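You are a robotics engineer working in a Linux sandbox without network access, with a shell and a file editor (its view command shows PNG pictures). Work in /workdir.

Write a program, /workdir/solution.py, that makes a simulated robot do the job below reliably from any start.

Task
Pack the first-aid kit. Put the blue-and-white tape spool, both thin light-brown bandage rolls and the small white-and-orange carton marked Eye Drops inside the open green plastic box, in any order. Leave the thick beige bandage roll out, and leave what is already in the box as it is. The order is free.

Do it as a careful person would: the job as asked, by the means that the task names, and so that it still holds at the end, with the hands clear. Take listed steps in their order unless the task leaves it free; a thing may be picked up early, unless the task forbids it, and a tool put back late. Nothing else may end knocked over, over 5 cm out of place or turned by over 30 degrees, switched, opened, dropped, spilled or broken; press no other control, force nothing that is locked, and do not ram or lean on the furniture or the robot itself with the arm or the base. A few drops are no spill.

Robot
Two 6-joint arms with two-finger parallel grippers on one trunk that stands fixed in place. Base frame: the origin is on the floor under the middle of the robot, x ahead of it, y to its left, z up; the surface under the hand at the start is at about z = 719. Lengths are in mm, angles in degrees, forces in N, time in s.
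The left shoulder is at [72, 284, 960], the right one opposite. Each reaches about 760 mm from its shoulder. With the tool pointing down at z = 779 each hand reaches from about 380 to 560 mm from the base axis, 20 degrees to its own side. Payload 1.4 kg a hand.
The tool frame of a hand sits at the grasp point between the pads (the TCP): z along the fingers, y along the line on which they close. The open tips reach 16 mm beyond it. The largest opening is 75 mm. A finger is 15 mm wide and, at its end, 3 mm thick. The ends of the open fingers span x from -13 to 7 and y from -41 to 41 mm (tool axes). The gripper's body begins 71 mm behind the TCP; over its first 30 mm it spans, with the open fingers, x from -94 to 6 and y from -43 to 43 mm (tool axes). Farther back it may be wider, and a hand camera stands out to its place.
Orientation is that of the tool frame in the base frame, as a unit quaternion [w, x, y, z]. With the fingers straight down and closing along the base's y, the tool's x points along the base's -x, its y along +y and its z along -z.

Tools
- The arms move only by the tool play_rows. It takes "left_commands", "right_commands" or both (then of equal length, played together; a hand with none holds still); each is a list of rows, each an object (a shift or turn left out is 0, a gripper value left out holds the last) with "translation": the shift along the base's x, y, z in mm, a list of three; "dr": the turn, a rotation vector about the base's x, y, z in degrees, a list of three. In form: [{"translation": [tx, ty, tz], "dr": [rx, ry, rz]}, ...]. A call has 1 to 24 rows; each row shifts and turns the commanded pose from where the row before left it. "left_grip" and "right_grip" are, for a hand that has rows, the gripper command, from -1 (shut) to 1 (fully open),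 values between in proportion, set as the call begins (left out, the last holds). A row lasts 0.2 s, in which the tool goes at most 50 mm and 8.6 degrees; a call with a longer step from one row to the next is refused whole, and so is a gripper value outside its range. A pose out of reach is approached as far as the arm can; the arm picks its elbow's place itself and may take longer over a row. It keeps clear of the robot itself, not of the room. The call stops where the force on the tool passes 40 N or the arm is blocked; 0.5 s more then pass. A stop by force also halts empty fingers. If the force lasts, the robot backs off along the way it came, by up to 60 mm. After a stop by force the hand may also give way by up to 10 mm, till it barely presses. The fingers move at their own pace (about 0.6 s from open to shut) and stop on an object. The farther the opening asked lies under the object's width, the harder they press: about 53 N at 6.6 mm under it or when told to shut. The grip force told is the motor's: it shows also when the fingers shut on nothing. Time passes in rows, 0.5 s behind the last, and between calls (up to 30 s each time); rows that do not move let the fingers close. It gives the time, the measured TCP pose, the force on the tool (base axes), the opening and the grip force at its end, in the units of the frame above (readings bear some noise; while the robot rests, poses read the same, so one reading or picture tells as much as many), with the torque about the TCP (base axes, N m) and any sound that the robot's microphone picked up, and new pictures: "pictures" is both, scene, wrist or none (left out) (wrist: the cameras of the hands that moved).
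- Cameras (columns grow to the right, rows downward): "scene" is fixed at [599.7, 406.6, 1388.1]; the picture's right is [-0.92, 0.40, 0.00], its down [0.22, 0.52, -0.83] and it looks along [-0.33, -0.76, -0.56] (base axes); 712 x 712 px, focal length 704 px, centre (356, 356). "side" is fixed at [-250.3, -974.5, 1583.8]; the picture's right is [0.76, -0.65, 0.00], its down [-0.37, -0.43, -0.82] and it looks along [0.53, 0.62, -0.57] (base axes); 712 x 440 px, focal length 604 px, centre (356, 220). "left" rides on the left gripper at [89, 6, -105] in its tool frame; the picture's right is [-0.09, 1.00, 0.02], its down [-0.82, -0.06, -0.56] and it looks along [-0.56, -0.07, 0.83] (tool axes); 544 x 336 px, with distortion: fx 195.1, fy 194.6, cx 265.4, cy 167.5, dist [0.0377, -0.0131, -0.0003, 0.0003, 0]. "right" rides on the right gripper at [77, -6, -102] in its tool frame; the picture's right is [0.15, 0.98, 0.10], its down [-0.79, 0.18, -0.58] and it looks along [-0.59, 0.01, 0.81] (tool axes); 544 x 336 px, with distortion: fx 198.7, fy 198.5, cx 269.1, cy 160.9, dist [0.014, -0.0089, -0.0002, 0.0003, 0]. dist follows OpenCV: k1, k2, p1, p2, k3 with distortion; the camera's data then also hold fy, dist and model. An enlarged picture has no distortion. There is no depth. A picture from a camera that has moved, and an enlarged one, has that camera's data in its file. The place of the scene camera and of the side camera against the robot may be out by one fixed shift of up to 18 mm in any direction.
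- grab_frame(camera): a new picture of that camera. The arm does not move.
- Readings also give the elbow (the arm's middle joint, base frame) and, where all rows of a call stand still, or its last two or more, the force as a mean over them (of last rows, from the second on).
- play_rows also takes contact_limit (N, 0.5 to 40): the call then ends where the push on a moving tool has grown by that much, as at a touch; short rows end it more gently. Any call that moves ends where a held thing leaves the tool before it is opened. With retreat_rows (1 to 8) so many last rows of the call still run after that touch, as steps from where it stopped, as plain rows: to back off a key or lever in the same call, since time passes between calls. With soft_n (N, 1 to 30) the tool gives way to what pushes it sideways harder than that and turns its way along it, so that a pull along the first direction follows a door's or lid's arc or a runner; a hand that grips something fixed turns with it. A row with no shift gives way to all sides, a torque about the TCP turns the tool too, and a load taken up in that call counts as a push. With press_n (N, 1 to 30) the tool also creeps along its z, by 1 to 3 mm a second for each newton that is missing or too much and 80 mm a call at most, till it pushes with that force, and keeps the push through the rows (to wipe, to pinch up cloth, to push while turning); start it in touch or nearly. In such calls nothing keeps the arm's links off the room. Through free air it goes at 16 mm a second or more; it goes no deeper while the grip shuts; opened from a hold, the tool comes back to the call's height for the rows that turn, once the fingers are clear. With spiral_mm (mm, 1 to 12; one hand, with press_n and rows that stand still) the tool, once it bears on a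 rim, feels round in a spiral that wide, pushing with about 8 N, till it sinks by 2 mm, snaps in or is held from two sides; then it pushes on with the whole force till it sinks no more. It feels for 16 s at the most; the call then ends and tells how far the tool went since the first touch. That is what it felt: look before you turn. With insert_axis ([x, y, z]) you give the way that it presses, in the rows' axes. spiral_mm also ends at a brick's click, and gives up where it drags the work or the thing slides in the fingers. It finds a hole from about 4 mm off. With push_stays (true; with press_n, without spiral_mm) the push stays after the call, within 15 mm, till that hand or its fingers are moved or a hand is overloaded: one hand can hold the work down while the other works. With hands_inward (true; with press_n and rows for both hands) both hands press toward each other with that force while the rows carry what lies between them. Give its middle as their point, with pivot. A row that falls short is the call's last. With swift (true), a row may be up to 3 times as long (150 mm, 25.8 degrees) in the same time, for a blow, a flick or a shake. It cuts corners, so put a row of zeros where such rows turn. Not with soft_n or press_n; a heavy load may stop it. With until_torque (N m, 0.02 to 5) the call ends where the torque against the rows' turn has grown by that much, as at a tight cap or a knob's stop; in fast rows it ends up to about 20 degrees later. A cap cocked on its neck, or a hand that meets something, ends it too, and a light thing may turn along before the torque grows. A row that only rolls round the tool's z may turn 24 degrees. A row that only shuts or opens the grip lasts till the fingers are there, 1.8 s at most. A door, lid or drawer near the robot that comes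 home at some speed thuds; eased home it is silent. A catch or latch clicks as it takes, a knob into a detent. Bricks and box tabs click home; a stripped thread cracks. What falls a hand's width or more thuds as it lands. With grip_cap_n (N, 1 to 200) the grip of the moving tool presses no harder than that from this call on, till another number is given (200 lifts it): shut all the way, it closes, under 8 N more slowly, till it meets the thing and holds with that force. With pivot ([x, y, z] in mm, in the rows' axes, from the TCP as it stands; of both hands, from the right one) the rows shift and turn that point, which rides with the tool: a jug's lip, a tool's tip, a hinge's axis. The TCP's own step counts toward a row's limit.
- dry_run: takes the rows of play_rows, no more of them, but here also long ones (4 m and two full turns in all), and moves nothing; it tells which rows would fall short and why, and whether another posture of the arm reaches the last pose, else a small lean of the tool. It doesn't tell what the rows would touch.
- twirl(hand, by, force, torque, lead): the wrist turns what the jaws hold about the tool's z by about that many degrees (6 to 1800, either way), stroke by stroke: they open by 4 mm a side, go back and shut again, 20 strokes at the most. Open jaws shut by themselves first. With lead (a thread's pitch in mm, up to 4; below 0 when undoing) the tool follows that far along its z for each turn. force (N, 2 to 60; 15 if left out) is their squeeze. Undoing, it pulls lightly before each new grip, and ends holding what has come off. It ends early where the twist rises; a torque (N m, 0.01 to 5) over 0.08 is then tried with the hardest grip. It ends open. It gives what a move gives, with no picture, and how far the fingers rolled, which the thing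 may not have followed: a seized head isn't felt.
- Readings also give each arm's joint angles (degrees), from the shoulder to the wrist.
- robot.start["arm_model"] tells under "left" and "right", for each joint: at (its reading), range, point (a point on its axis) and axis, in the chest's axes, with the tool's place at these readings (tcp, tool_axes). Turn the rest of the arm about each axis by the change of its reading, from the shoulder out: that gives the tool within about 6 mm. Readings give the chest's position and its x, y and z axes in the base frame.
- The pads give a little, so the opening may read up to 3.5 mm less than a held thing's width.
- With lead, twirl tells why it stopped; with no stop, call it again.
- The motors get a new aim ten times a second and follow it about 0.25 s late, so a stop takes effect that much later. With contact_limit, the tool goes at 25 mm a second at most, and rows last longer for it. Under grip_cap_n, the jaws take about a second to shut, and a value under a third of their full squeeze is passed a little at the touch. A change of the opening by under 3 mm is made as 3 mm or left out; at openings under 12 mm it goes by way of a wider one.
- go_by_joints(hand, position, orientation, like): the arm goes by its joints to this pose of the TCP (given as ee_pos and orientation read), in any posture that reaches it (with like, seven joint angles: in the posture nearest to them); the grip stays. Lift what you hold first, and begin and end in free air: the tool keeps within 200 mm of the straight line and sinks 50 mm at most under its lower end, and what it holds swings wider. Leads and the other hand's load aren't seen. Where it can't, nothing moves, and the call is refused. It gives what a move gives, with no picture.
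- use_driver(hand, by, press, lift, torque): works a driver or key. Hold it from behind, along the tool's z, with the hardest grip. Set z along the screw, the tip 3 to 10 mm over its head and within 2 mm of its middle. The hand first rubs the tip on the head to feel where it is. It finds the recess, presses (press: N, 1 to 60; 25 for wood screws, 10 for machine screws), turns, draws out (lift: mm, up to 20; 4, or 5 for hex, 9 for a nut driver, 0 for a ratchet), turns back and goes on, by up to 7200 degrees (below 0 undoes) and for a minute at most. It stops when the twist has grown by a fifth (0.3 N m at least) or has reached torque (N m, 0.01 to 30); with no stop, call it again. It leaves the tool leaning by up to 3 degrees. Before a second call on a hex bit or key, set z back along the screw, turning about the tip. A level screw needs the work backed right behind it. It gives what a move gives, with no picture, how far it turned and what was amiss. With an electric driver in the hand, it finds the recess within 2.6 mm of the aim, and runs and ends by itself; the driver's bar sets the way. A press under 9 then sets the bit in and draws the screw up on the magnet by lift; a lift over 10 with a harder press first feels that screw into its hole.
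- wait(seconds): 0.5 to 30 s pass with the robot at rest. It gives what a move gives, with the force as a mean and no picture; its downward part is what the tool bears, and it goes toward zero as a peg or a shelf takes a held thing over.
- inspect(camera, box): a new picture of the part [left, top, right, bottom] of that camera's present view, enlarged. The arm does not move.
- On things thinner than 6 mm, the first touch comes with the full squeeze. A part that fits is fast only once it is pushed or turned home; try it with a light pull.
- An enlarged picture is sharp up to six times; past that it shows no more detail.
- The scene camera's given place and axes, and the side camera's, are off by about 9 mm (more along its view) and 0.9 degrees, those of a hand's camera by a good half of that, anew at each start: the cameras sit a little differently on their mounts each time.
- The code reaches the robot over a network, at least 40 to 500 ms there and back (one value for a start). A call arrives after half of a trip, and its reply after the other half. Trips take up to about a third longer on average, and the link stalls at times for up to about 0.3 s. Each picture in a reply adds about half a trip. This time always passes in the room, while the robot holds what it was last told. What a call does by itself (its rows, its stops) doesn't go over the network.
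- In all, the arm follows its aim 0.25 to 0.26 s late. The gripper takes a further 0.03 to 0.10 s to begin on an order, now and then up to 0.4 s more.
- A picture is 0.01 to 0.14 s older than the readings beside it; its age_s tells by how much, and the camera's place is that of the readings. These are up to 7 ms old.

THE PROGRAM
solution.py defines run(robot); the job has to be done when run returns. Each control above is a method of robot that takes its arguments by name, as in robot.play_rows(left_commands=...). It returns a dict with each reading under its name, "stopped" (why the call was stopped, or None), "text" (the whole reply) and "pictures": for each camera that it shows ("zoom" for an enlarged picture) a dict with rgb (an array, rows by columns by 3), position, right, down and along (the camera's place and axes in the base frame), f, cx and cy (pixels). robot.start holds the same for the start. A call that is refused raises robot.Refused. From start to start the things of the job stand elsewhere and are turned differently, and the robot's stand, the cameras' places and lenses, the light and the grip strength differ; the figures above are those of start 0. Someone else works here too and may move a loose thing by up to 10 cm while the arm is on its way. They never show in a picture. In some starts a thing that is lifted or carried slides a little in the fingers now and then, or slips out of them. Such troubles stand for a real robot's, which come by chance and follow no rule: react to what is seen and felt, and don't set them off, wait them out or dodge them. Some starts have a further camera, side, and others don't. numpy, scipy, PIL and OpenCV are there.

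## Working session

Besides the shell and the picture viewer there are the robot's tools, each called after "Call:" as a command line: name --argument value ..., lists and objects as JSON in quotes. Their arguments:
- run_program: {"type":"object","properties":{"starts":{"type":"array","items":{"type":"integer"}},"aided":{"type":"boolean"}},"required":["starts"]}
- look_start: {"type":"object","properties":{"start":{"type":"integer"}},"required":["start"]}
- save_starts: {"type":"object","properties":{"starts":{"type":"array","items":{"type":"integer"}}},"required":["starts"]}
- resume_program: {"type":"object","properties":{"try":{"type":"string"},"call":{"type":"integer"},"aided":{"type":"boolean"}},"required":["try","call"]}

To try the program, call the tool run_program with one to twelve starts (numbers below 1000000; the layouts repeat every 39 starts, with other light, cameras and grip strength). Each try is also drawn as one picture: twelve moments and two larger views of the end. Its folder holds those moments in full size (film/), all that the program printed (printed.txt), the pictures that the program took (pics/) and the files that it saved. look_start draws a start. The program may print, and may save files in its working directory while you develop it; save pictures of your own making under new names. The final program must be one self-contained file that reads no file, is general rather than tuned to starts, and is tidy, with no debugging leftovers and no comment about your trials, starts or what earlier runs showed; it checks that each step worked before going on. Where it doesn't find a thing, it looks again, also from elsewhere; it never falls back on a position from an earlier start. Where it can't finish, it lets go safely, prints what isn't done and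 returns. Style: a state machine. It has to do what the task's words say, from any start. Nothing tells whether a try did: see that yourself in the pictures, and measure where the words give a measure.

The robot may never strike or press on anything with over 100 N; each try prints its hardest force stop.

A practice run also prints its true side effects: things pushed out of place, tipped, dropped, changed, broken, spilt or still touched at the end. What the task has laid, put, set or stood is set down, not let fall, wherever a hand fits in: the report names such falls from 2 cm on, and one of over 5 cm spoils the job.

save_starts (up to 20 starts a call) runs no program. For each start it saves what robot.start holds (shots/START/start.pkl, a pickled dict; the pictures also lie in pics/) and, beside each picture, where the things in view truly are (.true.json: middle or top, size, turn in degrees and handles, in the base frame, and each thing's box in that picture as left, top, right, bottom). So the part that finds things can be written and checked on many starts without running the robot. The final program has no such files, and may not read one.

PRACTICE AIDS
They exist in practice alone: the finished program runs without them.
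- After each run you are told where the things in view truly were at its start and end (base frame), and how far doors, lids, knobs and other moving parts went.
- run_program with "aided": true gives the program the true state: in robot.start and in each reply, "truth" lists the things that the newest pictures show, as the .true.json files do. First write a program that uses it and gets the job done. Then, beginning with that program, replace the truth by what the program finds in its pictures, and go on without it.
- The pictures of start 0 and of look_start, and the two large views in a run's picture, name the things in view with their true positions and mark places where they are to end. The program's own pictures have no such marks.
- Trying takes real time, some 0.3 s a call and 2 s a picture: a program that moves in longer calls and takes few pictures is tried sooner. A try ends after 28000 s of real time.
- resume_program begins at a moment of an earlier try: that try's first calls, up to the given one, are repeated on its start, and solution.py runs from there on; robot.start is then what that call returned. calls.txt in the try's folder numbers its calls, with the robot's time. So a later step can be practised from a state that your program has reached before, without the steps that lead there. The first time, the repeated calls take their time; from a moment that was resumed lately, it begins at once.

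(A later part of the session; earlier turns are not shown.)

View /workdir/view/a.png

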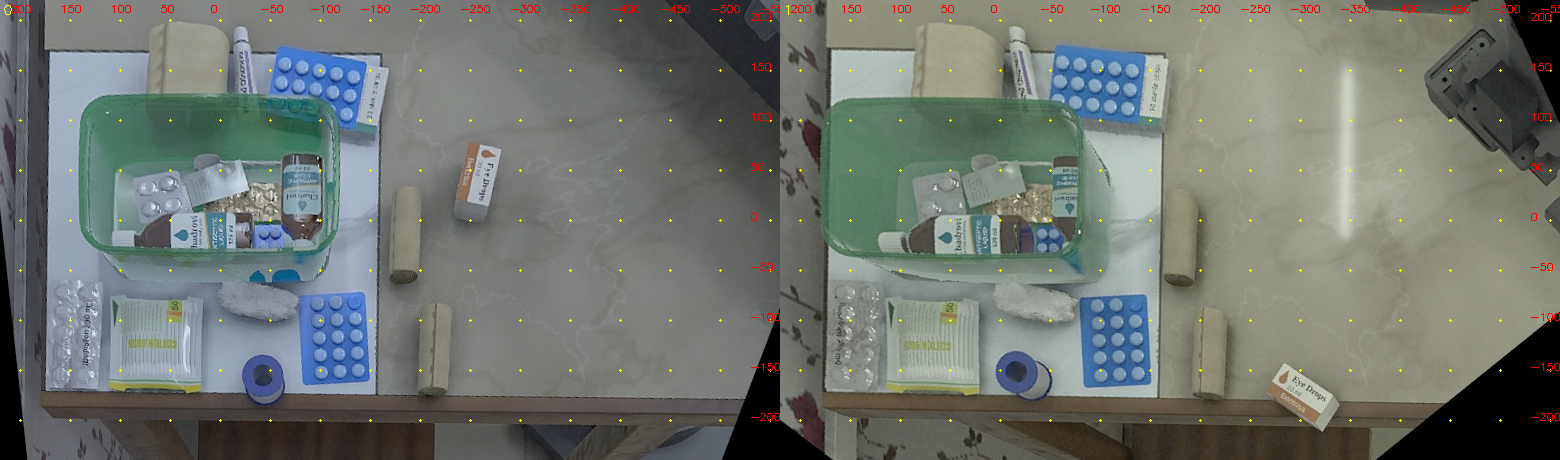

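```bash
cd /workdir; ls -la . dev runs; cat solution.py
```

```text
.:
total 44
drwxr-xr-x  8 agent agent 4096 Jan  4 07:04 .
drwxr-xr-x 22 root  root  4096 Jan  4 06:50 ..
drwxr-xr-x  2 agent agent 4096 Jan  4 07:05 dev
drwxr-xr-x  2 agent agent 4096 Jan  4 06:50 pics
drwxr-xr-x 10 agent agent 4096 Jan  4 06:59 runs
drwxr-xr-x 22 agent agent 4096 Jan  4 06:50 shots
-rw-r--r--  1 agent agent 6942 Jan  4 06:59 solution.py
drwxr-xr-x  3 agent agent 4096 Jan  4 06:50 start0
drwxr-xr-x  2 agent agent 4096 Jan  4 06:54 view

dev:
total 72
drwxr-xr-x 2 agent agent 4096 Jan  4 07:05 .
drwxr-xr-x 8 agent agent 4096 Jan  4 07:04 ..
-rw-r--r-- 1 agent agent 3194 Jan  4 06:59 kin.py
-rw-r--r-- 1 agent agent  869 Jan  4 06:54 mont.py
-rw-r--r-- 1 agent agent 1270 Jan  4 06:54 rel.py
-rw-r--r-- 1 agent agent 1101 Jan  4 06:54 summ.py
-rw-r--r-- 1 agent agent  919 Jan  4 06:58 t1.py
-rw-r--r-- 1 agent agent 1269 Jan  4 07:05 t10.py
-rw-r--r-- 1 agent agent 1956 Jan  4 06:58 t2.py
-rw-r--r-- 1 agent agent  607 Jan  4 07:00 t3.py
-rw-r--r-- 1 agent agent  929 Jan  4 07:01 t4.py
-rw-r--r-- 1 agent agent 2491 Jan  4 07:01 t5.py
-rw-r--r-- 1 agent agent  491 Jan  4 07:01 t6.py
-rw-r--r-- 1 agent agent 2339 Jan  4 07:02 t7.py
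-rw-r--r-- 1 agent agent 3001 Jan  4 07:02 t8.py
-rw-r--r-- 1 agent agent 2310 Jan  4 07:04 t9.py
-rw-r--r-- 1 agent agent  368 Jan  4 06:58 tr.py
-rw-r--r-- 1 agent agent 3825 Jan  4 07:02 vis0.py

runs:
total 40
drwxr-xr-x 10 agent agent 4096 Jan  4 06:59 .
drwxr-xr-x  8 agent agent 4096 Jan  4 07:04 ..
drwxr-xr-x  4 agent agent 4096 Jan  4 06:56 002_start0
drwxr-xr-x  4 agent agent 4096 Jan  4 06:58 003_start8
drwxr-xr-x  4 agent agent 4096 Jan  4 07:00 004_start0
drwxr-xr-x  4 agent agent 4096 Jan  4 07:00 004_start11
drwxr-xr-x  4 agent agent 4096 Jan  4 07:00 004_start2
drwxr-xr-x  4 agent agent 4096 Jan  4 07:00 004_start4
drwxr-xr-x  4 agent agent 4096 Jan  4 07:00 004_start5
drwxr-xr-x  4 agent agent 4096 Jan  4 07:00 004_start8
import numpy as np, pickle, cv2
from scipy.spatial.transform import Rotation as Ro
BASE={'right':np.array([60.,-300,960]),'left':np.array([60.,300,960])}
def ik(hand,p,R):
    """vectorised; returns q (..,6) deg and wrist distance"""
    p=np.asarray(p,float)
    W=p+R@np.array([-44.,0,-166.4])-BASE[hand]
    q1=np.arctan2(W[...,1],W[...,0]); c,s=np.cos(q1),np.sin(q1)
    z=R[...,:,2]; x=R[...,:,0]
    zr=z[...,0]*c+z[...,1]*s; zl=-z[...,0]*s+z[...,1]*c
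    pitch=np.arctan2(zr,z[...,2])%(2*np.pi)
    q5=np.arcsin(np.clip(zl,-1,1))
    r=np.hypot(W[...,0],W[...,1])-20-74*np.sin(pitch); h=W[...,2]-74*np.cos(pitch)
    d=np.hypot(r,h); a,b=264.,252.3
    el=np.arccos(np.clip((d*d-a*a-b*b)/(2*a*b),-1,1))
    q2=np.arctan2(r,h)-np.arctan2(b*np.sin(el),a+b*np.cos(el))
    q3=el+np.radians(13.8); q4=pitch-q2-q3
    x0=np.stack([np.cos(pitch)*c,np.cos(pitch)*s,-np.sin(pitch)],-1)
    q6=np.arctan2((np.cross(x0,x)*z).sum(-1),(x0*x).sum(-1))
    return np.degrees(np.stack([q1,q2,q3,q4,q5,q6],-1)),d
def rot(q): return Ro.from_quat(q,scalar_first=True).as_matrix()
def orient(az,tilt,roll):
    return Ro.from_euler('ZYZ',np.stack(np.broadcast_arrays(az,180-np.asarray(tilt),roll),-1),degrees=True).as_matrix()
class Arm:
    def __init__(s,robot,hand):
        s.robot=robot;s.hand=hand;s.take(robot.start);s.sync()
    def take(s,r):
        s.r=r;h=s.hand;s.p=np.array(r[h+'_ee_pos']);s.R=rot(r[h+'_orientation']);s.open=r[h+'_opening'];s.F=np.array(r[h+'_ft_force'])
    def sync(s): s.cp=s.p.copy();s.cR=s.R.copy()
    def move(s,p=None,R=None,gap=None,step=30,turn=7,still=0,tag='',**kw):
        p=s.cp if p is None else np.array(p,float);R=s.cR if R is None else R
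        d=p-s.cp;w=Ro.from_matrix(R@s.cR.T).as_rotvec(degrees=True)
        n=int(max(1,np.ceil(np.linalg.norm(d)/step),np.ceil(np.linalg.norm(w)/turn)))
        rows=[{'translation':(d/n).tolist(),'dr':(w/n).tolist()}]*n+[{}]*still
        if gap is not None: kw[s.hand+'_grip']=float(np.clip(gap/37.5-1,-1,1))
        while rows:
            s.take(s.robot.play_rows(**{s.hand+'_commands':rows[:24]},**kw));rows=rows[24:]
            if s.r['stopped']: break
        s.cp,s.cR=p,R
        e=Ro.from_matrix(s.R@R.T).as_rotvec(degrees=True)
        print(file=open("moves.txt","a"),end=f"\n{tag} t={s.r['t']} p={s.p} err={(s.p-p).round(1)} rot={e.round(1)} F={s.F} open={s.open} gf={s.r[s.hand+'_gripper_force']} q={s.r[s.hand+'_joint angles']} {s.r['stopped'] or ''}")
        if s.r['stopped']: s.sync()
        return s.r
def project(pic,P):
    d=np.asarray(P,float)-pic['position']
    x=d@pic['right']/(d@pic['along']);y=d@pic['down']/(d@pic['along'])
    if 'dist' in pic:
        k1,k2,p1,p2,k3=pic['dist'];r2=x*x+y*y;k=1+k1*r2+k2*r2*r2
        x,y=x*k+2*p1*x*y+p2*(r2+2*x*x),y*k+p1*(r2+2*y*y)+2*p2*x*y
    return np.stack([pic['f']*x+pic['cx'],pic.get('fy',pic['f'])*y+pic['cy']],-1)
def zoom(robot,name,pic,P,rad):
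    u=project(pic,P);h,w=pic['rgb'].shape[:2];r=rad*pic['f']/((P-pic['position'])@pic['along'])
    rx=r*w/h
    b=[max(0,u[0]-rx),max(0,u[1]-r),min(w,u[0]+rx),min(h,u[1]+r)]
    try: return robot.inspect(camera=name,box=[int(v) for v in b])
    except robot.Refused as e: print('refused',e)
def seg(a,b,n,r): return [np.r_[np.array(a)+(np.array(b)-a)*t,r] for t in np.linspace(0,1,n)]
def hull(cam,al,gap):
    P=[]
    for s in(-1,1):
        g=gap/2
        P+=seg([7,s*(g+7),-12],[7,s*(g+24),-55],4,0)+seg([-33,s*(g+7),-12],[-60,s*(g+18),-38],3,0)+seg([-97,s*(g+24),-53],[7,s*(g+24),-63],4,0)+seg([-94,s*43,-80],[6,s*43,-80],4,0)
    P+=seg([6,-43,-65],[6,43,-65],6,0)+seg([6,-43,-82],[6,43,-82],6,0)+seg([-44,0,-100],[-44,0,-180],3,29)
    c=cam-14*al
    P+=seg([-16,0,c[2]],c,9,7)+[np.r_[c,17]]
    return np.array(P)
def boxd(P,b):
    a=np.radians(b['yaw']);d=P-np.array(b['centre']);h=P[...,2]-b['foot_top_z'][0]
    u=np.abs(d[...,0]*np.cos(a)+d[...,1]*np.sin(a))-47;v=np.abs(-d[...,0]*np.sin(a)+d[...,1]*np.cos(a))-93
    s=np.hypot(np.maximum(u,0),np.maximum(v,0))+np.minimum(np.maximum(u,v),0)-25+10*np.clip(1-h/74,0,1)
    t=h-74
    return np.hypot(np.maximum(s,0),np.maximum(t,0))+np.minimum(np.maximum(s,t),0)
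def named(T,n): return [t for t in T if t['name']==n]
def run(robot):
    log=[]
    st=robot.start;T=st['truth']
    A=Arm(robot,'right'); S=st['pictures']['scene']
    b=named(T,'first-aid box')[0];z0=b['foot_top_z'][0];bc=np.array(b['centre'])
    pic=st['pictures']['right'];cam=A.R.T@(pic['position']-A.p);al=A.R.T@pic['along']
    def rec(tag,r,name):
        if r: log.append(dict(tag=tag,pic=r['pictures'][name],truth=r['truth'],p=A.p,R=A.R,open=A.open,q=A.r['right_joint angles']))
    rec('start',st,'right')
    rec('sbox',zoom(robot,'scene',S,bc,170),'zoom')
    items=named(T,'bandage roll')+named(T,'eye drop carton')+named(T,'tape spool')
    for t in items: rec('s '+t['name'],zoom(robot,'scene',S,np.array(t['centre']),80),'zoom')
    az,ti,ro=[g.ravel() for g in np.meshgrid(np.arange(-180,180,5.),np.arange(0,66,2.),np.arange(-180,180,5.))]
    R=orient(az,ti,ro)
    def feas(p,lim=505):
        q,d=ik('right',p,R);return (d<lim)&(abs(q[:,3])<86)&(abs(q[:,5])<105),q
    for k,dy in enumerate((-35,35)):
        for back in range(0,200,15):
            u=(bc-BASE['right'])*[1,1,0];u/=np.linalg.norm(u)
            c=bc-u*back+np.cross([0,0,1],u)*dy;c[2]=z0+260
            p=c-R@cam;ok,q=feas(p)
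            v=bc-c;v/=np.linalg.norm(v)
            e=np.degrees(np.arccos(np.clip(R@np.array([-.26,0,.966])@v,-1,1)))
            ok&=(e<6)&(q[:,5]>=0)
            if ok.any(): break
        i=np.where(ok,e+.1*abs(q[:,5]),1e9).argmin()
        r=A.move(p[i],R[i],still=2,pictures='wrist',tag=f'top back {back}');rec('top',r,'right')
        rec('ztop',zoom(robot,'right',r['pictures']['right'],bc,135),'zoom')
    for t in items:
        c=np.array(t['centre'])
        p=c+[0,0,7]-R@np.array([0,0,8.])
        if t['name']=='tape spool':
            ok,q=feas(p,513);ok=np.where(ok&(abs(R[:,2,1])<.18))[0]
            H=hull(cam,al,56);P=p[ok,None]+np.einsum('nij,kj->nki',R[ok],H[:,:3])
            i=ok[(np.minimum(boxd(P,b),P[...,2]-z0-3)-H[:,3]).min(1).argmax()]
        else:
            if 'corners' in t:
                C=np.array(t['corners']); a=C[1]-C[0]; a2=C[2]-C[1]
                if np.linalg.norm(a)<np.linalg.norm(a2): a=a2
                yaw=np.arctan2(a[1],a[0])
            else: yaw=np.radians(t['yaw'])
            ok,q=feas(p+[0,0,80]);y=np.array([-np.sin(yaw),np.cos(yaw),0])
            i=np.where(ok,3*np.degrees(np.arccos(np.clip(abs(R[:,:,1]@y),0,1)))+ti+.05*abs(q[:,5]),1e9).argmin()
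        A.move(p[i]+[0,0,110],R[i],gap=65,tag='over '+t['name'])
        for h in(75,35):
            r=A.move(p[i]+[0,0,h],R[i],still=2,pictures='wrist',tag=str(h));rec(f'h{h} '+t['name'],r,'right')
            rec(f'z{h} '+t['name'],zoom(robot,'right',r['pictures']['right'],(c+A.p)/2,75),'zoom')
        A.move(p[i]+[0,0,110],R[i])
    pickle.dump(log,open('log.pkl','wb'))
```

```bash
cd /workdir; cat dev/tr.py dev/mont.py dev/kin.py dev/vis0.py
```

```text
import json,glob,pickle,numpy as np
def truth(s):
    th={}
    for f in glob.glob(f'/workdir/shots/{s}/pics/*.true.json'):
        for t in json.load(open(f))['things']: th[(t['name'],tuple(t['centre']))]=t
    return list(th.values())
def named(T,n): return [t for t in T if t['name']==n]
def start(s): return pickle.load(open(f'/workdir/shots/{s}/start.pkl','rb'))
import cv2,numpy as np,sys,os
def mont(files,out,cols,w=None,labels=None):
    ims=[]
    for i,f in enumerate(files):
        im=cv2.imread(f) if isinstance(f,str) else f
        if im is None: continue
        if w: im=cv2.resize(im,(w,int(im.shape[0]*w/im.shape[1])),interpolation=cv2.INTER_AREA if w<im.shape[1] else cv2.INTER_CUBIC)
        im=im.copy()
        cv2.putText(im,labels[i] if labels else (f[-34:] if isinstance(f,str) else str(i)),(3,14),0,0.45,(0,255,255),1)
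        ims.append(im)
    H=max(i.shape[0] for i in ims);W=max(i.shape[1] for i in ims)
    rows=(len(ims)+cols-1)//cols
    M=np.zeros((rows*H,cols*W,3),np.uint8)
    for k,im in enumerate(ims):
        M[k//cols*H:k//cols*H+im.shape[0],k%cols*W:k%cols*W+im.shape[1]]=im
    cv2.imwrite(out,M)
if __name__=='__main__':
    mont(sys.argv[4:],sys.argv[1],int(sys.argv[2]),int(sys.argv[3]))
import numpy as np, pickle, cv2
from scipy.spatial.transform import Rotation as Ro
BASE={'right':np.array([60.,-300,960]),'left':np.array([60.,300,960])}
def ik(hand,p,R):
    """vectorised; returns q (..,6) deg and wrist distance"""
    p=np.asarray(p,float)
    W=p+R@np.array([-44.,0,-166.4])-BASE[hand]
    q1=np.arctan2(W[...,1],W[...,0]); c,s=np.cos(q1),np.sin(q1)
    z=R[...,:,2]; x=R[...,:,0]
    zr=z[...,0]*c+z[...,1]*s; zl=-z[...,0]*s+z[...,1]*c
    pitch=np.arctan2(zr,z[...,2])%(2*np.pi)
    q5=np.arcsin(np.clip(zl,-1,1))
    r=np.hypot(W[...,0],W[...,1])-20-74*np.sin(pitch); h=W[...,2]-74*np.cos(pitch)
    d=np.hypot(r,h); a,b=264.,252.3
    el=np.arccos(np.clip((d*d-a*a-b*b)/(2*a*b),-1,1))
    q2=np.arctan2(r,h)-np.arctan2(b*np.sin(el),a+b*np.cos(el))
    q3=el+np.radians(13.8); q4=pitch-q2-q3
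    x0=np.stack([np.cos(pitch)*c,np.cos(pitch)*s,-np.sin(pitch)],-1)
    q6=np.arctan2((np.cross(x0,x)*z).sum(-1),(x0*x).sum(-1))
    return np.degrees(np.stack([q1,q2,q3,q4,q5,q6],-1)),d
def rot(q): return Ro.from_quat(q,scalar_first=True).as_matrix()
def orient(az,tilt,roll):
    return Ro.from_euler('ZYZ',np.stack(np.broadcast_arrays(az,180-np.asarray(tilt),roll),-1),degrees=True).as_matrix()
class Arm:
    def __init__(s,robot,hand):
        s.robot=robot;s.hand=hand;s.take(robot.start);s.sync()
    def take(s,r):
        s.r=r;h=s.hand;s.p=np.array(r[h+'_ee_pos']);s.R=rot(r[h+'_orientation']);s.open=r[h+'_opening'];s.F=np.array(r[h+'_ft_force'])
    def sync(s): s.cp=s.p.copy();s.cR=s.R.copy()
    def move(s,p=None,R=None,gap=None,step=30,turn=7,still=0,tag='',**kw):
        p=s.cp if p is None else np.array(p,float);R=s.cR if R is None else R
        d=p-s.cp;w=Ro.from_matrix(R@s.cR.T).as_rotvec(degrees=True)
        n=int(max(1,np.ceil(np.linalg.norm(d)/step),np.ceil(np.linalg.norm(w)/turn)))
        rows=[{'translation':(d/n).tolist(),'dr':(w/n).tolist()}]*n+[{}]*still
        if gap is not None: kw[s.hand+'_grip']=float(np.clip(gap/37.5-1,-1,1))
        while rows:
            s.take(s.robot.play_rows(**{s.hand+'_commands':rows[:24]},**kw));rows=rows[24:]
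            if s.r['stopped']: break
        s.cp,s.cR=p,R
        e=Ro.from_matrix(s.R@R.T).as_rotvec(degrees=True)
        print(file=open("moves.txt","a"),end=f"\n{tag} t={s.r['t']} p={s.p} err={(s.p-p).round(1)} rot={e.round(1)} F={s.F} open={s.open} gf={s.r[s.hand+'_gripper_force']} q={s.r[s.hand+'_joint angles']} {s.r['stopped'] or ''}")
        if s.r['stopped']: s.sync()
        return s.r
def project(pic,P):
    d=np.asarray(P,float)-pic['position']
    x=d@pic['right']/(d@pic['along']);y=d@pic['down']/(d@pic['along'])
    if 'dist' in pic:
        k1,k2,p1,p2,k3=pic['dist'];r2=x*x+y*y;k=1+k1*r2+k2*r2*r2
        x,y=x*k+2*p1*x*y+p2*(r2+2*x*x),y*k+p1*(r2+2*y*y)+2*p2*x*y
    return np.stack([pic['f']*x+pic['cx'],pic.get('fy',pic['f'])*y+pic['cy']],-1)
def zoom(robot,name,pic,P,rad):
    u=project(pic,P);h,w=pic['rgb'].shape[:2];r=rad*pic['f']/((P-pic['position'])@pic['along'])
    rx=r*w/h
    b=[max(0,u[0]-rx),max(0,u[1]-r),min(w,u[0]+rx),min(h,u[1]+r)]
    try: return robot.inspect(camera=name,box=[int(v) for v in b])
    except robot.Refused as e: print('refused',e)
import numpy as np, cv2
from scipy.spatial.transform import Rotation as Ro
from scipy.ndimage import correlate1d
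class View:
    def __init__(s,pic):
        s.position=np.array(pic['position'],float);s.axes=np.array([pic['right'],pic['down'],pic['along']],float)
        s.f=pic['f'];s.c=np.array([pic['cx'],pic['cy']]);rgb=pic['rgb']
        if 'dist' in pic:
            K=np.array([[s.f,0,s.c[0]],[0,pic['fy'],s.c[1]],[0,0,1]]);K2=K.copy();K2[1,1]=s.f
            m=cv2.initUndistortRectifyMap(K,np.array(pic['dist']),None,K2,rgb.shape[1::-1],cv2.CV_32FC1);rgb=cv2.remap(rgb,*m,cv2.INTER_LINEAR,borderMode=cv2.BORDER_REPLICATE)
        s.c=s.c-0.5
        s.rgb=rgb
        L=np.log(cv2.GaussianBlur(rgb.astype(np.float32),(0,0),.8)+6)
        s.red=L[...,0]-L[...,1];s.yel=L[...,1]-L[...,2];s.lum=L.mean(-1)
        s.valid=np.ones(rgb.shape[:2],np.float32)
    def depth(s,P): return (P-s.position)@s.axes[2]
    def project(s,P):
        d=(P-s.position)@s.axes.T
        return s.f*d[...,:2]/np.maximum(d[...,2:],1)+s.c
    def hide(s,P):
        P=P[s.depth(P)>10]
        if len(P)>2: cv2.fillConvexPoly(s.valid,cv2.convexHull(s.project(P).round().astype(np.int32)),0)
def sample(img,uv):
    uv=uv.astype(np.float32);return cv2.remap(img,uv[...,0],uv[...,1],cv2.INTER_LINEAR)
def outline(v,P,step):
    P=P[v.depth(P)>15];uv=v.project(P)
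    k=cv2.convexHull(uv.astype(np.float32),returnPoints=False)[:,0];k=np.r_[k,k[0]]
    Q=P[k];U=uv[k];e=np.diff(U,axis=0);l=np.linalg.norm(e,axis=1)+1e-9
    d=v.depth(Q);s=np.r_[0,np.cumsum(l*np.minimum(d[1:],d[:-1])/v.f)]
    t=np.arange(step/2,s[-1],step);i=np.searchsorted(s,t)-1;a=((t-s[i])/(s[i+1]-s[i]))[:,None]
    return Q[i]*(1-a)+Q[i+1]*a,np.c_[e[i,1],-e[i,0]]/l[i,None]
def edges(v,img,P,reach,step,minc):
    Q,n=outline(v,P,step);k=v.f/v.depth(Q);uv=v.project(Q)
    N,W=15,5;t=np.arange(-N-W,N+W+1)*reach/N
    g=uv[:,None]+n[:,None]*(t[None,:]*k[:,None])[...,None]
    ker=np.r_[np.arange(1,W+1),0,-np.arange(W,0,-1)]/(W*(W+1)/2)
    r=correlate1d(sample(img,g),ker,axis=1)
    val=sample(v.valid,g);ok=correlate1d(val,np.ones(2*W+1)/(2*W+1),axis=1)>.99
    r=(r*ok)[:,W:-W];seen=ok[:,N+W]
    b=(r*(1-.4*(t[W:-W]/reach)**2))[:,1:-1].argmax(1)+1;i=np.arange(len(b))
    a0,a1,a2=r[i,b-1],r[i,b],r[i,b+1]
    off=(b-N+np.clip(.5*(a0-a2)/np.minimum(a0-2*a1+a2,-1e-6),-1,1))*reach/N
    x=(uv-v.c)/v.f
    J=n@v.axes[:2]-(n*x).sum(1)[:,None]*v.axes[2]
    return Q,J,off,seen&(a1>minc),seen,uv+n*(off*k)[:,None]
def fit(v,img,pts,c,R,sig,stages,step,minc):
    c0,R0=c.copy(),R.copy();sig=np.array(sig,float);sig[3:]=np.radians(sig[3:])
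    for reach in stages:
        Q,J,off,ok,seen,E=edges(v,img,pts@R.T+c,reach,step,minc)
        A=np.c_[J,np.cross(Q-c,J)][ok];y=off[ok];x0=np.r_[c-c0,Ro.from_matrix(R@R0.T).as_rotvec()];d=np.zeros(6)
        for it in range(5):
            w=1/(1+((y-A@d)/(reach*max(.12,.5/(it+1))))**2)
            H=A.T@(A*w[:,None])+np.diag(sig**-2.)
            d=np.linalg.solve(H,A.T@(w*y)-x0/sig**2)
        c=c+d[:3];R=Ro.from_rotvec(d[3:]).as_matrix()@R
    res=np.full(len(off),9.);res[ok]=y-A@d
    return c,R,dict(res=res,seen=seen,E=E,Q=Q,J=J,H=H)
def rrect(a,b,r,z,n=7):
    t=np.linspace(0,np.pi/2,n);P=np.c_[a-r+r*np.cos(t),b-r+r*np.sin(t)]
    P=np.r_[P,[[a,(b-r)*k/3] for k in range(3)],[[(a-r)*k/2,b] for k in range(2)]]
    P=np.concatenate([P*[i,j] for i in(1,-1) for j in(1,-1)]);return np.c_[P,np.full(len(P),z)]
def fingers(gap,m=3):
    out=[]
    for s in(-1,1):
        g=gap/2
        prof=[(16+m,-6,3),(-12,-34,7),(-40,-64,17),(-53,-97,24),(-85,-97,24)]
        for A,B in zip(prof,prof[1:]):
            out.append(np.array([[x,s*y,z] for z,xb,t in(A,B) for x in(xb-m,7+m) for y in(g-m,g+t+m)]))
    out.append(np.array([[x,y,z] for x in(-97-m,7+m) for y in(-45-m,45+m) for z in(-53+m,-90)]))
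    return out
```

```bash
cd /workdir; cat dev/t2.py dev/t8.py dev/t9.py
```

```text
import sys;sys.path.insert(0,'dev')
from kin import *
from tr import *
def seg(a,b,n,r): return [np.r_[np.array(a)+(np.array(b)-a)*t,r] for t in np.linspace(0,1,n)]
def hull(cam,al,gap):
    P=[]
    for s in(-1,1):
        g=gap/2
        P+=seg([7,s*(g+7),-12],[7,s*(g+24),-55],4,0)+seg([-33,s*(g+7),-12],[-60,s*(g+18),-38],3,0)+seg([-97,s*(g+24),-53],[7,s*(g+24),-63],4,0)+seg([-94,s*43,-80],[6,s*43,-80],4,0)
    P+=seg([6,-43,-65],[6,43,-65],6,0)+seg([6,-43,-82],[6,43,-82],6,0)+seg([-44,0,-100],[-44,0,-180],3,29)
    c=cam-14*al
    P+=seg([-16,0,c[2]],c,9,7)+[np.r_[c,17]]
    return np.array(P)
def boxd(P,b):
    a=np.radians(b['yaw']);d=P-np.array(b['centre']);h=P[...,2]-b['foot_top_z'][0]
    u=np.abs(d[...,0]*np.cos(a)+d[...,1]*np.sin(a))-47;v=np.abs(-d[...,0]*np.sin(a)+d[...,1]*np.cos(a))-93
    s=np.hypot(np.maximum(u,0),np.maximum(v,0))+np.minimum(np.maximum(u,v),0)-25+10*np.clip(1-h/74,0,1)
    t=h-74
    return np.hypot(np.maximum(s,0),np.maximum(t,0))+np.minimum(np.maximum(s,t),0)
az,ti,ro=[g.ravel() for g in np.meshgrid(np.arange(-90,60,3.),np.arange(0,66,2.),np.arange(-70,71,4.))]
R=orient(az,ti,ro)
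for s in range(20):
    st=start(s);T=truth(s);b=named(T,'first-aid box')[0];sp=np.array(named(T,'tape spool')[0]['centre']);z0=b['foot_top_z'][0]
    R0=rot(st['right_orientation']);pic=st['pictures']['right']
    H=hull(R0.T@(pic['position']-st['right_ee_pos']),R0.T@pic['along'],56)
    p=sp+[0,0,7]-R@np.array([0,0,8.])
    q,d=ik('right',p,R)
    o=f"{s} r={np.hypot(*(sp-BASE['right'])[:2]):.0f}"
    for lim in(1,10,18,25):
        ok=np.where((d<513)&(abs(q[:,3])<86)&(abs(q[:,5])<115)&(abs(R[:,2,1])<np.sin(np.radians(lim+.7))))[0]
        if not len(ok): o+=' | none';continue
        P=p[ok,None]+np.einsum('nij,kj->nki',R[ok],H[:,:3])
        c=(np.minimum(boxd(P,b),P[...,2]-z0-3)-H[:,3]).min(1);k=c.argmax();i=ok[k]
        o+=f" | {lim}: c={c[k]:4.0f} az{az[i]:4.0f} ti{ti[i]:3.0f} ro{ro[i]:4.0f}"
    print(o)
import sys;sys.path.insert(0,'dev')
import vis0
from vis0 import *
from tr import *
from kin import rot
from mont import mont
from scipy.optimize import least_squares
np.set_printoptions(precision=1,suppress=True,linewidth=200,floatmode='fixed',sign=' ')
D=[]
for s in range(20):
    st=start(s)
    for h in('right','left'): D.append((s,h,View(st['pictures'][h]),np.array(st[h+'_ee_pos']),rot(st[h+'_orientation']),st[h+'_opening']))
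def line(x,gap):
    g=gap/2
    return np.array([[7,g+x[0],-48],[7,g+x[1],-14],[7,g+x[2],15],[7,g+x[2]-.8,16],[-6,g+.8,16],[-7,g,15],[x[3],g+.5,-12],[x[4],g+1.5,-36]])
cnt=[10,10,0,2,0,10,6]
def pts(x,gap):
    L=line(x,gap);Q=[];T=[]
    for sg in(1,-1):
        for a,b,n in zip(L,L[1:],cnt):
            for t in (np.arange(n)+.5)/max(n,1): Q.append((a+(b-a)*t)*[1,sg,1]);T.append((b-a)*[1,sg,1]*sg)
    return np.array(Q),np.array(T)
def ffit(x,v,p,R,gap):
    Q0,T0=pts(x,gap)
    def ol(v,P,step):
        e=v.project(P+.01*T0@R.T)-v.project(P);e/=np.linalg.norm(e,axis=1)[:,None];return P,np.c_[-e[:,1],e[:,0]]
    old=vis0.outline;vis0.outline=ol
    r=fit(v,-v.lum,Q0,p,R,[8,8,8,.01,.01,.01],(14,8,4,2,2),1,.08);vis0.outline=old;return r
x=np.array([21,7.5,3,-34,-59.])
if __name__=='__main__':
  for it in range(4):
    F=[ffit(x,*d[2:]) for d in D]
    def res(y):
        out=[]
        for k,(d,(c,R1,o)) in enumerate(zip(D,F)):
            Q=pts(y[:5],d[5])[0]@d[4].T+d[3]+d[4]@y[5+3*k:8+3*k];ok=abs(o['res'])<1.5
            out.append((((Q-o['Q'])*o['J']).sum(1)-o['res'])[ok])
        return np.concatenate(out+[y[5:]*.3/5])
    y=least_squares(res,np.r_[x,np.concatenate([d[4].T@(f[0]-d[3]) for d,f in zip(D,F)])],loss='soft_l1',f_scale=.5);x=y.x[:5];T=y.x[5:].reshape(-1,3)
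    print(x,T.mean(0),T.std(0),abs(T).max(0),np.std(y.fun),min((abs(f[2]['res'])<.7).mean() for f in F))
  ims=[]
  for d,(c,R1,o) in list(zip(D,F))[::7]:
    im=cv2.resize(d[2].rgb[100:300,100:450,::-1],None,fx=1.7,fy=1.7)
    for p,k in zip(d[2].project(o['Q']),abs(o['res'])<.7): cv2.circle(im,tuple(((p+.5-100)*1.7).astype(int)),1,(0,255,255) if k else (0,0,255),-1)
    ims.append(im)
  mont(ims,'view/a.png',3)
  lip=np.r_[rrect(72,118,32,74),rrect(72.5,118.5,32,69)]
  for s in(0,2,4,5,8,11):
    b=named(truth(s),'first-aid box')[0];T=[];o2=''
    for e in pickle.load(open(f'runs/004_start{s}/log.pkl','rb')):
        if e['tag'][0] in 'ht' or e['tag']=='start':
            v=View(e['pic']);c,R1,o=ffit(x,v,e['p'],e['R'],e['open']);T.append(e['R'].T@(c-e['p']))
            if e['tag']=='top':
                for P in fingers(e['open']): v.hide(P@e['R'].T+c)
                g=v.yel-v.red;g=np.clip(g-np.percentile(g,25),.05,.9);c0=np.r_[b['centre'][:2],b['foot_top_z'][0]];R0=Ro.from_euler('z',b['yaw'],degrees=True).as_matrix()
                c1,R1,o=fit(v,g,lip,c0,R0,[20,20,20,4,4,4],(25,15,8,4,4),4,.06);Re=R0@R1.T
                o2+=f" rot {Ro.from_matrix(Re).as_rotvec(degrees=True)} tcp {c0+Re@(c-c1)-e['p']}"
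    print(s,np.mean(T,0),np.std(T,0),o2)
import sys;sys.path.insert(0,'dev')
from t8 import *
x=np.array([20.9,6.5,1.0,-28.4,-47.5])
lip=np.r_[rrect(72,118,32,74),rrect(72.5,118.5,32,69)]
ims=[]
def sweep(V):
    u,w=np.meshgrid(np.arange(-72,72.1,.75),np.arange(-120,120.1,.75))
    hs=np.arange(0,76,3.);C=[];G=[]
    for h in hs:
        I=[];ok=1
        for v,c,R in V:
            uv=v.project(np.dstack([u,w,0*u+h])@R.T+c)
            a=np.dstack([sample(k,uv) for k in(v.lum,v.red,v.yel)]);I.append(a);ok=ok*(sample(v.valid,uv)>.99)
        d=I[0]-I[1];d-=np.median(d[ok>0],0)
        c=np.where(ok,np.minimum(abs(d).sum(-1),.4),.2).astype(np.float32)
        C.append(cv2.resize(c,None,fx=.25,fy=.25,interpolation=cv2.INTER_AREA))
    C=np.stack(C,-1)
    pen=np.minimum(abs(hs[:,None]-hs)*.012,.35);S=np.zeros_like(C)
    for ax in(0,1):
        for st in(1,-1):
            c=np.moveaxis(C,ax,0)[::st];o=np.moveaxis(S,ax,0)[::st];L=np.zeros_like(c[0])
            for i in range(len(c)):
                L=c[i]+(L[:,None]+pen).min(-1);L-=L.min(-1,keepdims=True);o[i]+=L
    from scipy.ndimage import median_filter
    return median_filter(hs[S.argmin(-1)],3)
for s in(0,2,4,5,8,11):
    b=named(truth(s),'first-aid box')[0];V=[]
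    for e in pickle.load(open(f'runs/004_start{s}/log.pkl','rb')):
        if e['tag']=='top': c=ffit(x,View(e['pic']),e['p'],e['R'],e['open'])[0]
        if e['tag']=='ztop':
                v=View(e['pic'])
                for P in fingers(e['open']): v.hide(P@e['R'].T+c)
                g=v.yel-v.red;g=np.clip(g-np.percentile(g,25),.05,.9);c0=np.r_[b['centre'][:2],b['foot_top_z'][0]];R0=Ro.from_euler('z',b['yaw'],degrees=True).as_matrix()
                if V: c1,R1,o=fit(v,g,lip,V[0][1],V[0][2],[20,20,20,.3,.3,.5],(15,8,4,4),4,.06)
                else: c1,R1,o=fit(v,g,lip,c0,R0,[20,20,20,4,4,4],(25,15,8,4,4),4,.06)
                V.append((v,c1,R1))
    H=sweep(V)
    u,w=np.meshgrid(np.arange(-72,72,.5),np.arange(-120,120,.5));v,c,R=V[0]
    ims.append(np.vstack([sample(v.rgb[...,::-1].copy(),v.project(np.dstack([u,w,0*u+20])@R.T+c)),cv2.resize(cv2.applyColorMap((H*3.4).astype(np.uint8),cv2.COLORMAP_TURBO),(288,480),interpolation=cv2.INTER_NEAREST)]))
    print(s,'big',np.median(H[35:55,8:16]),'small',np.median(H[10:18,22:38]),'trough',np.median(H[26:64,26:36]))
mont(ims,'view/a.png',6)
```

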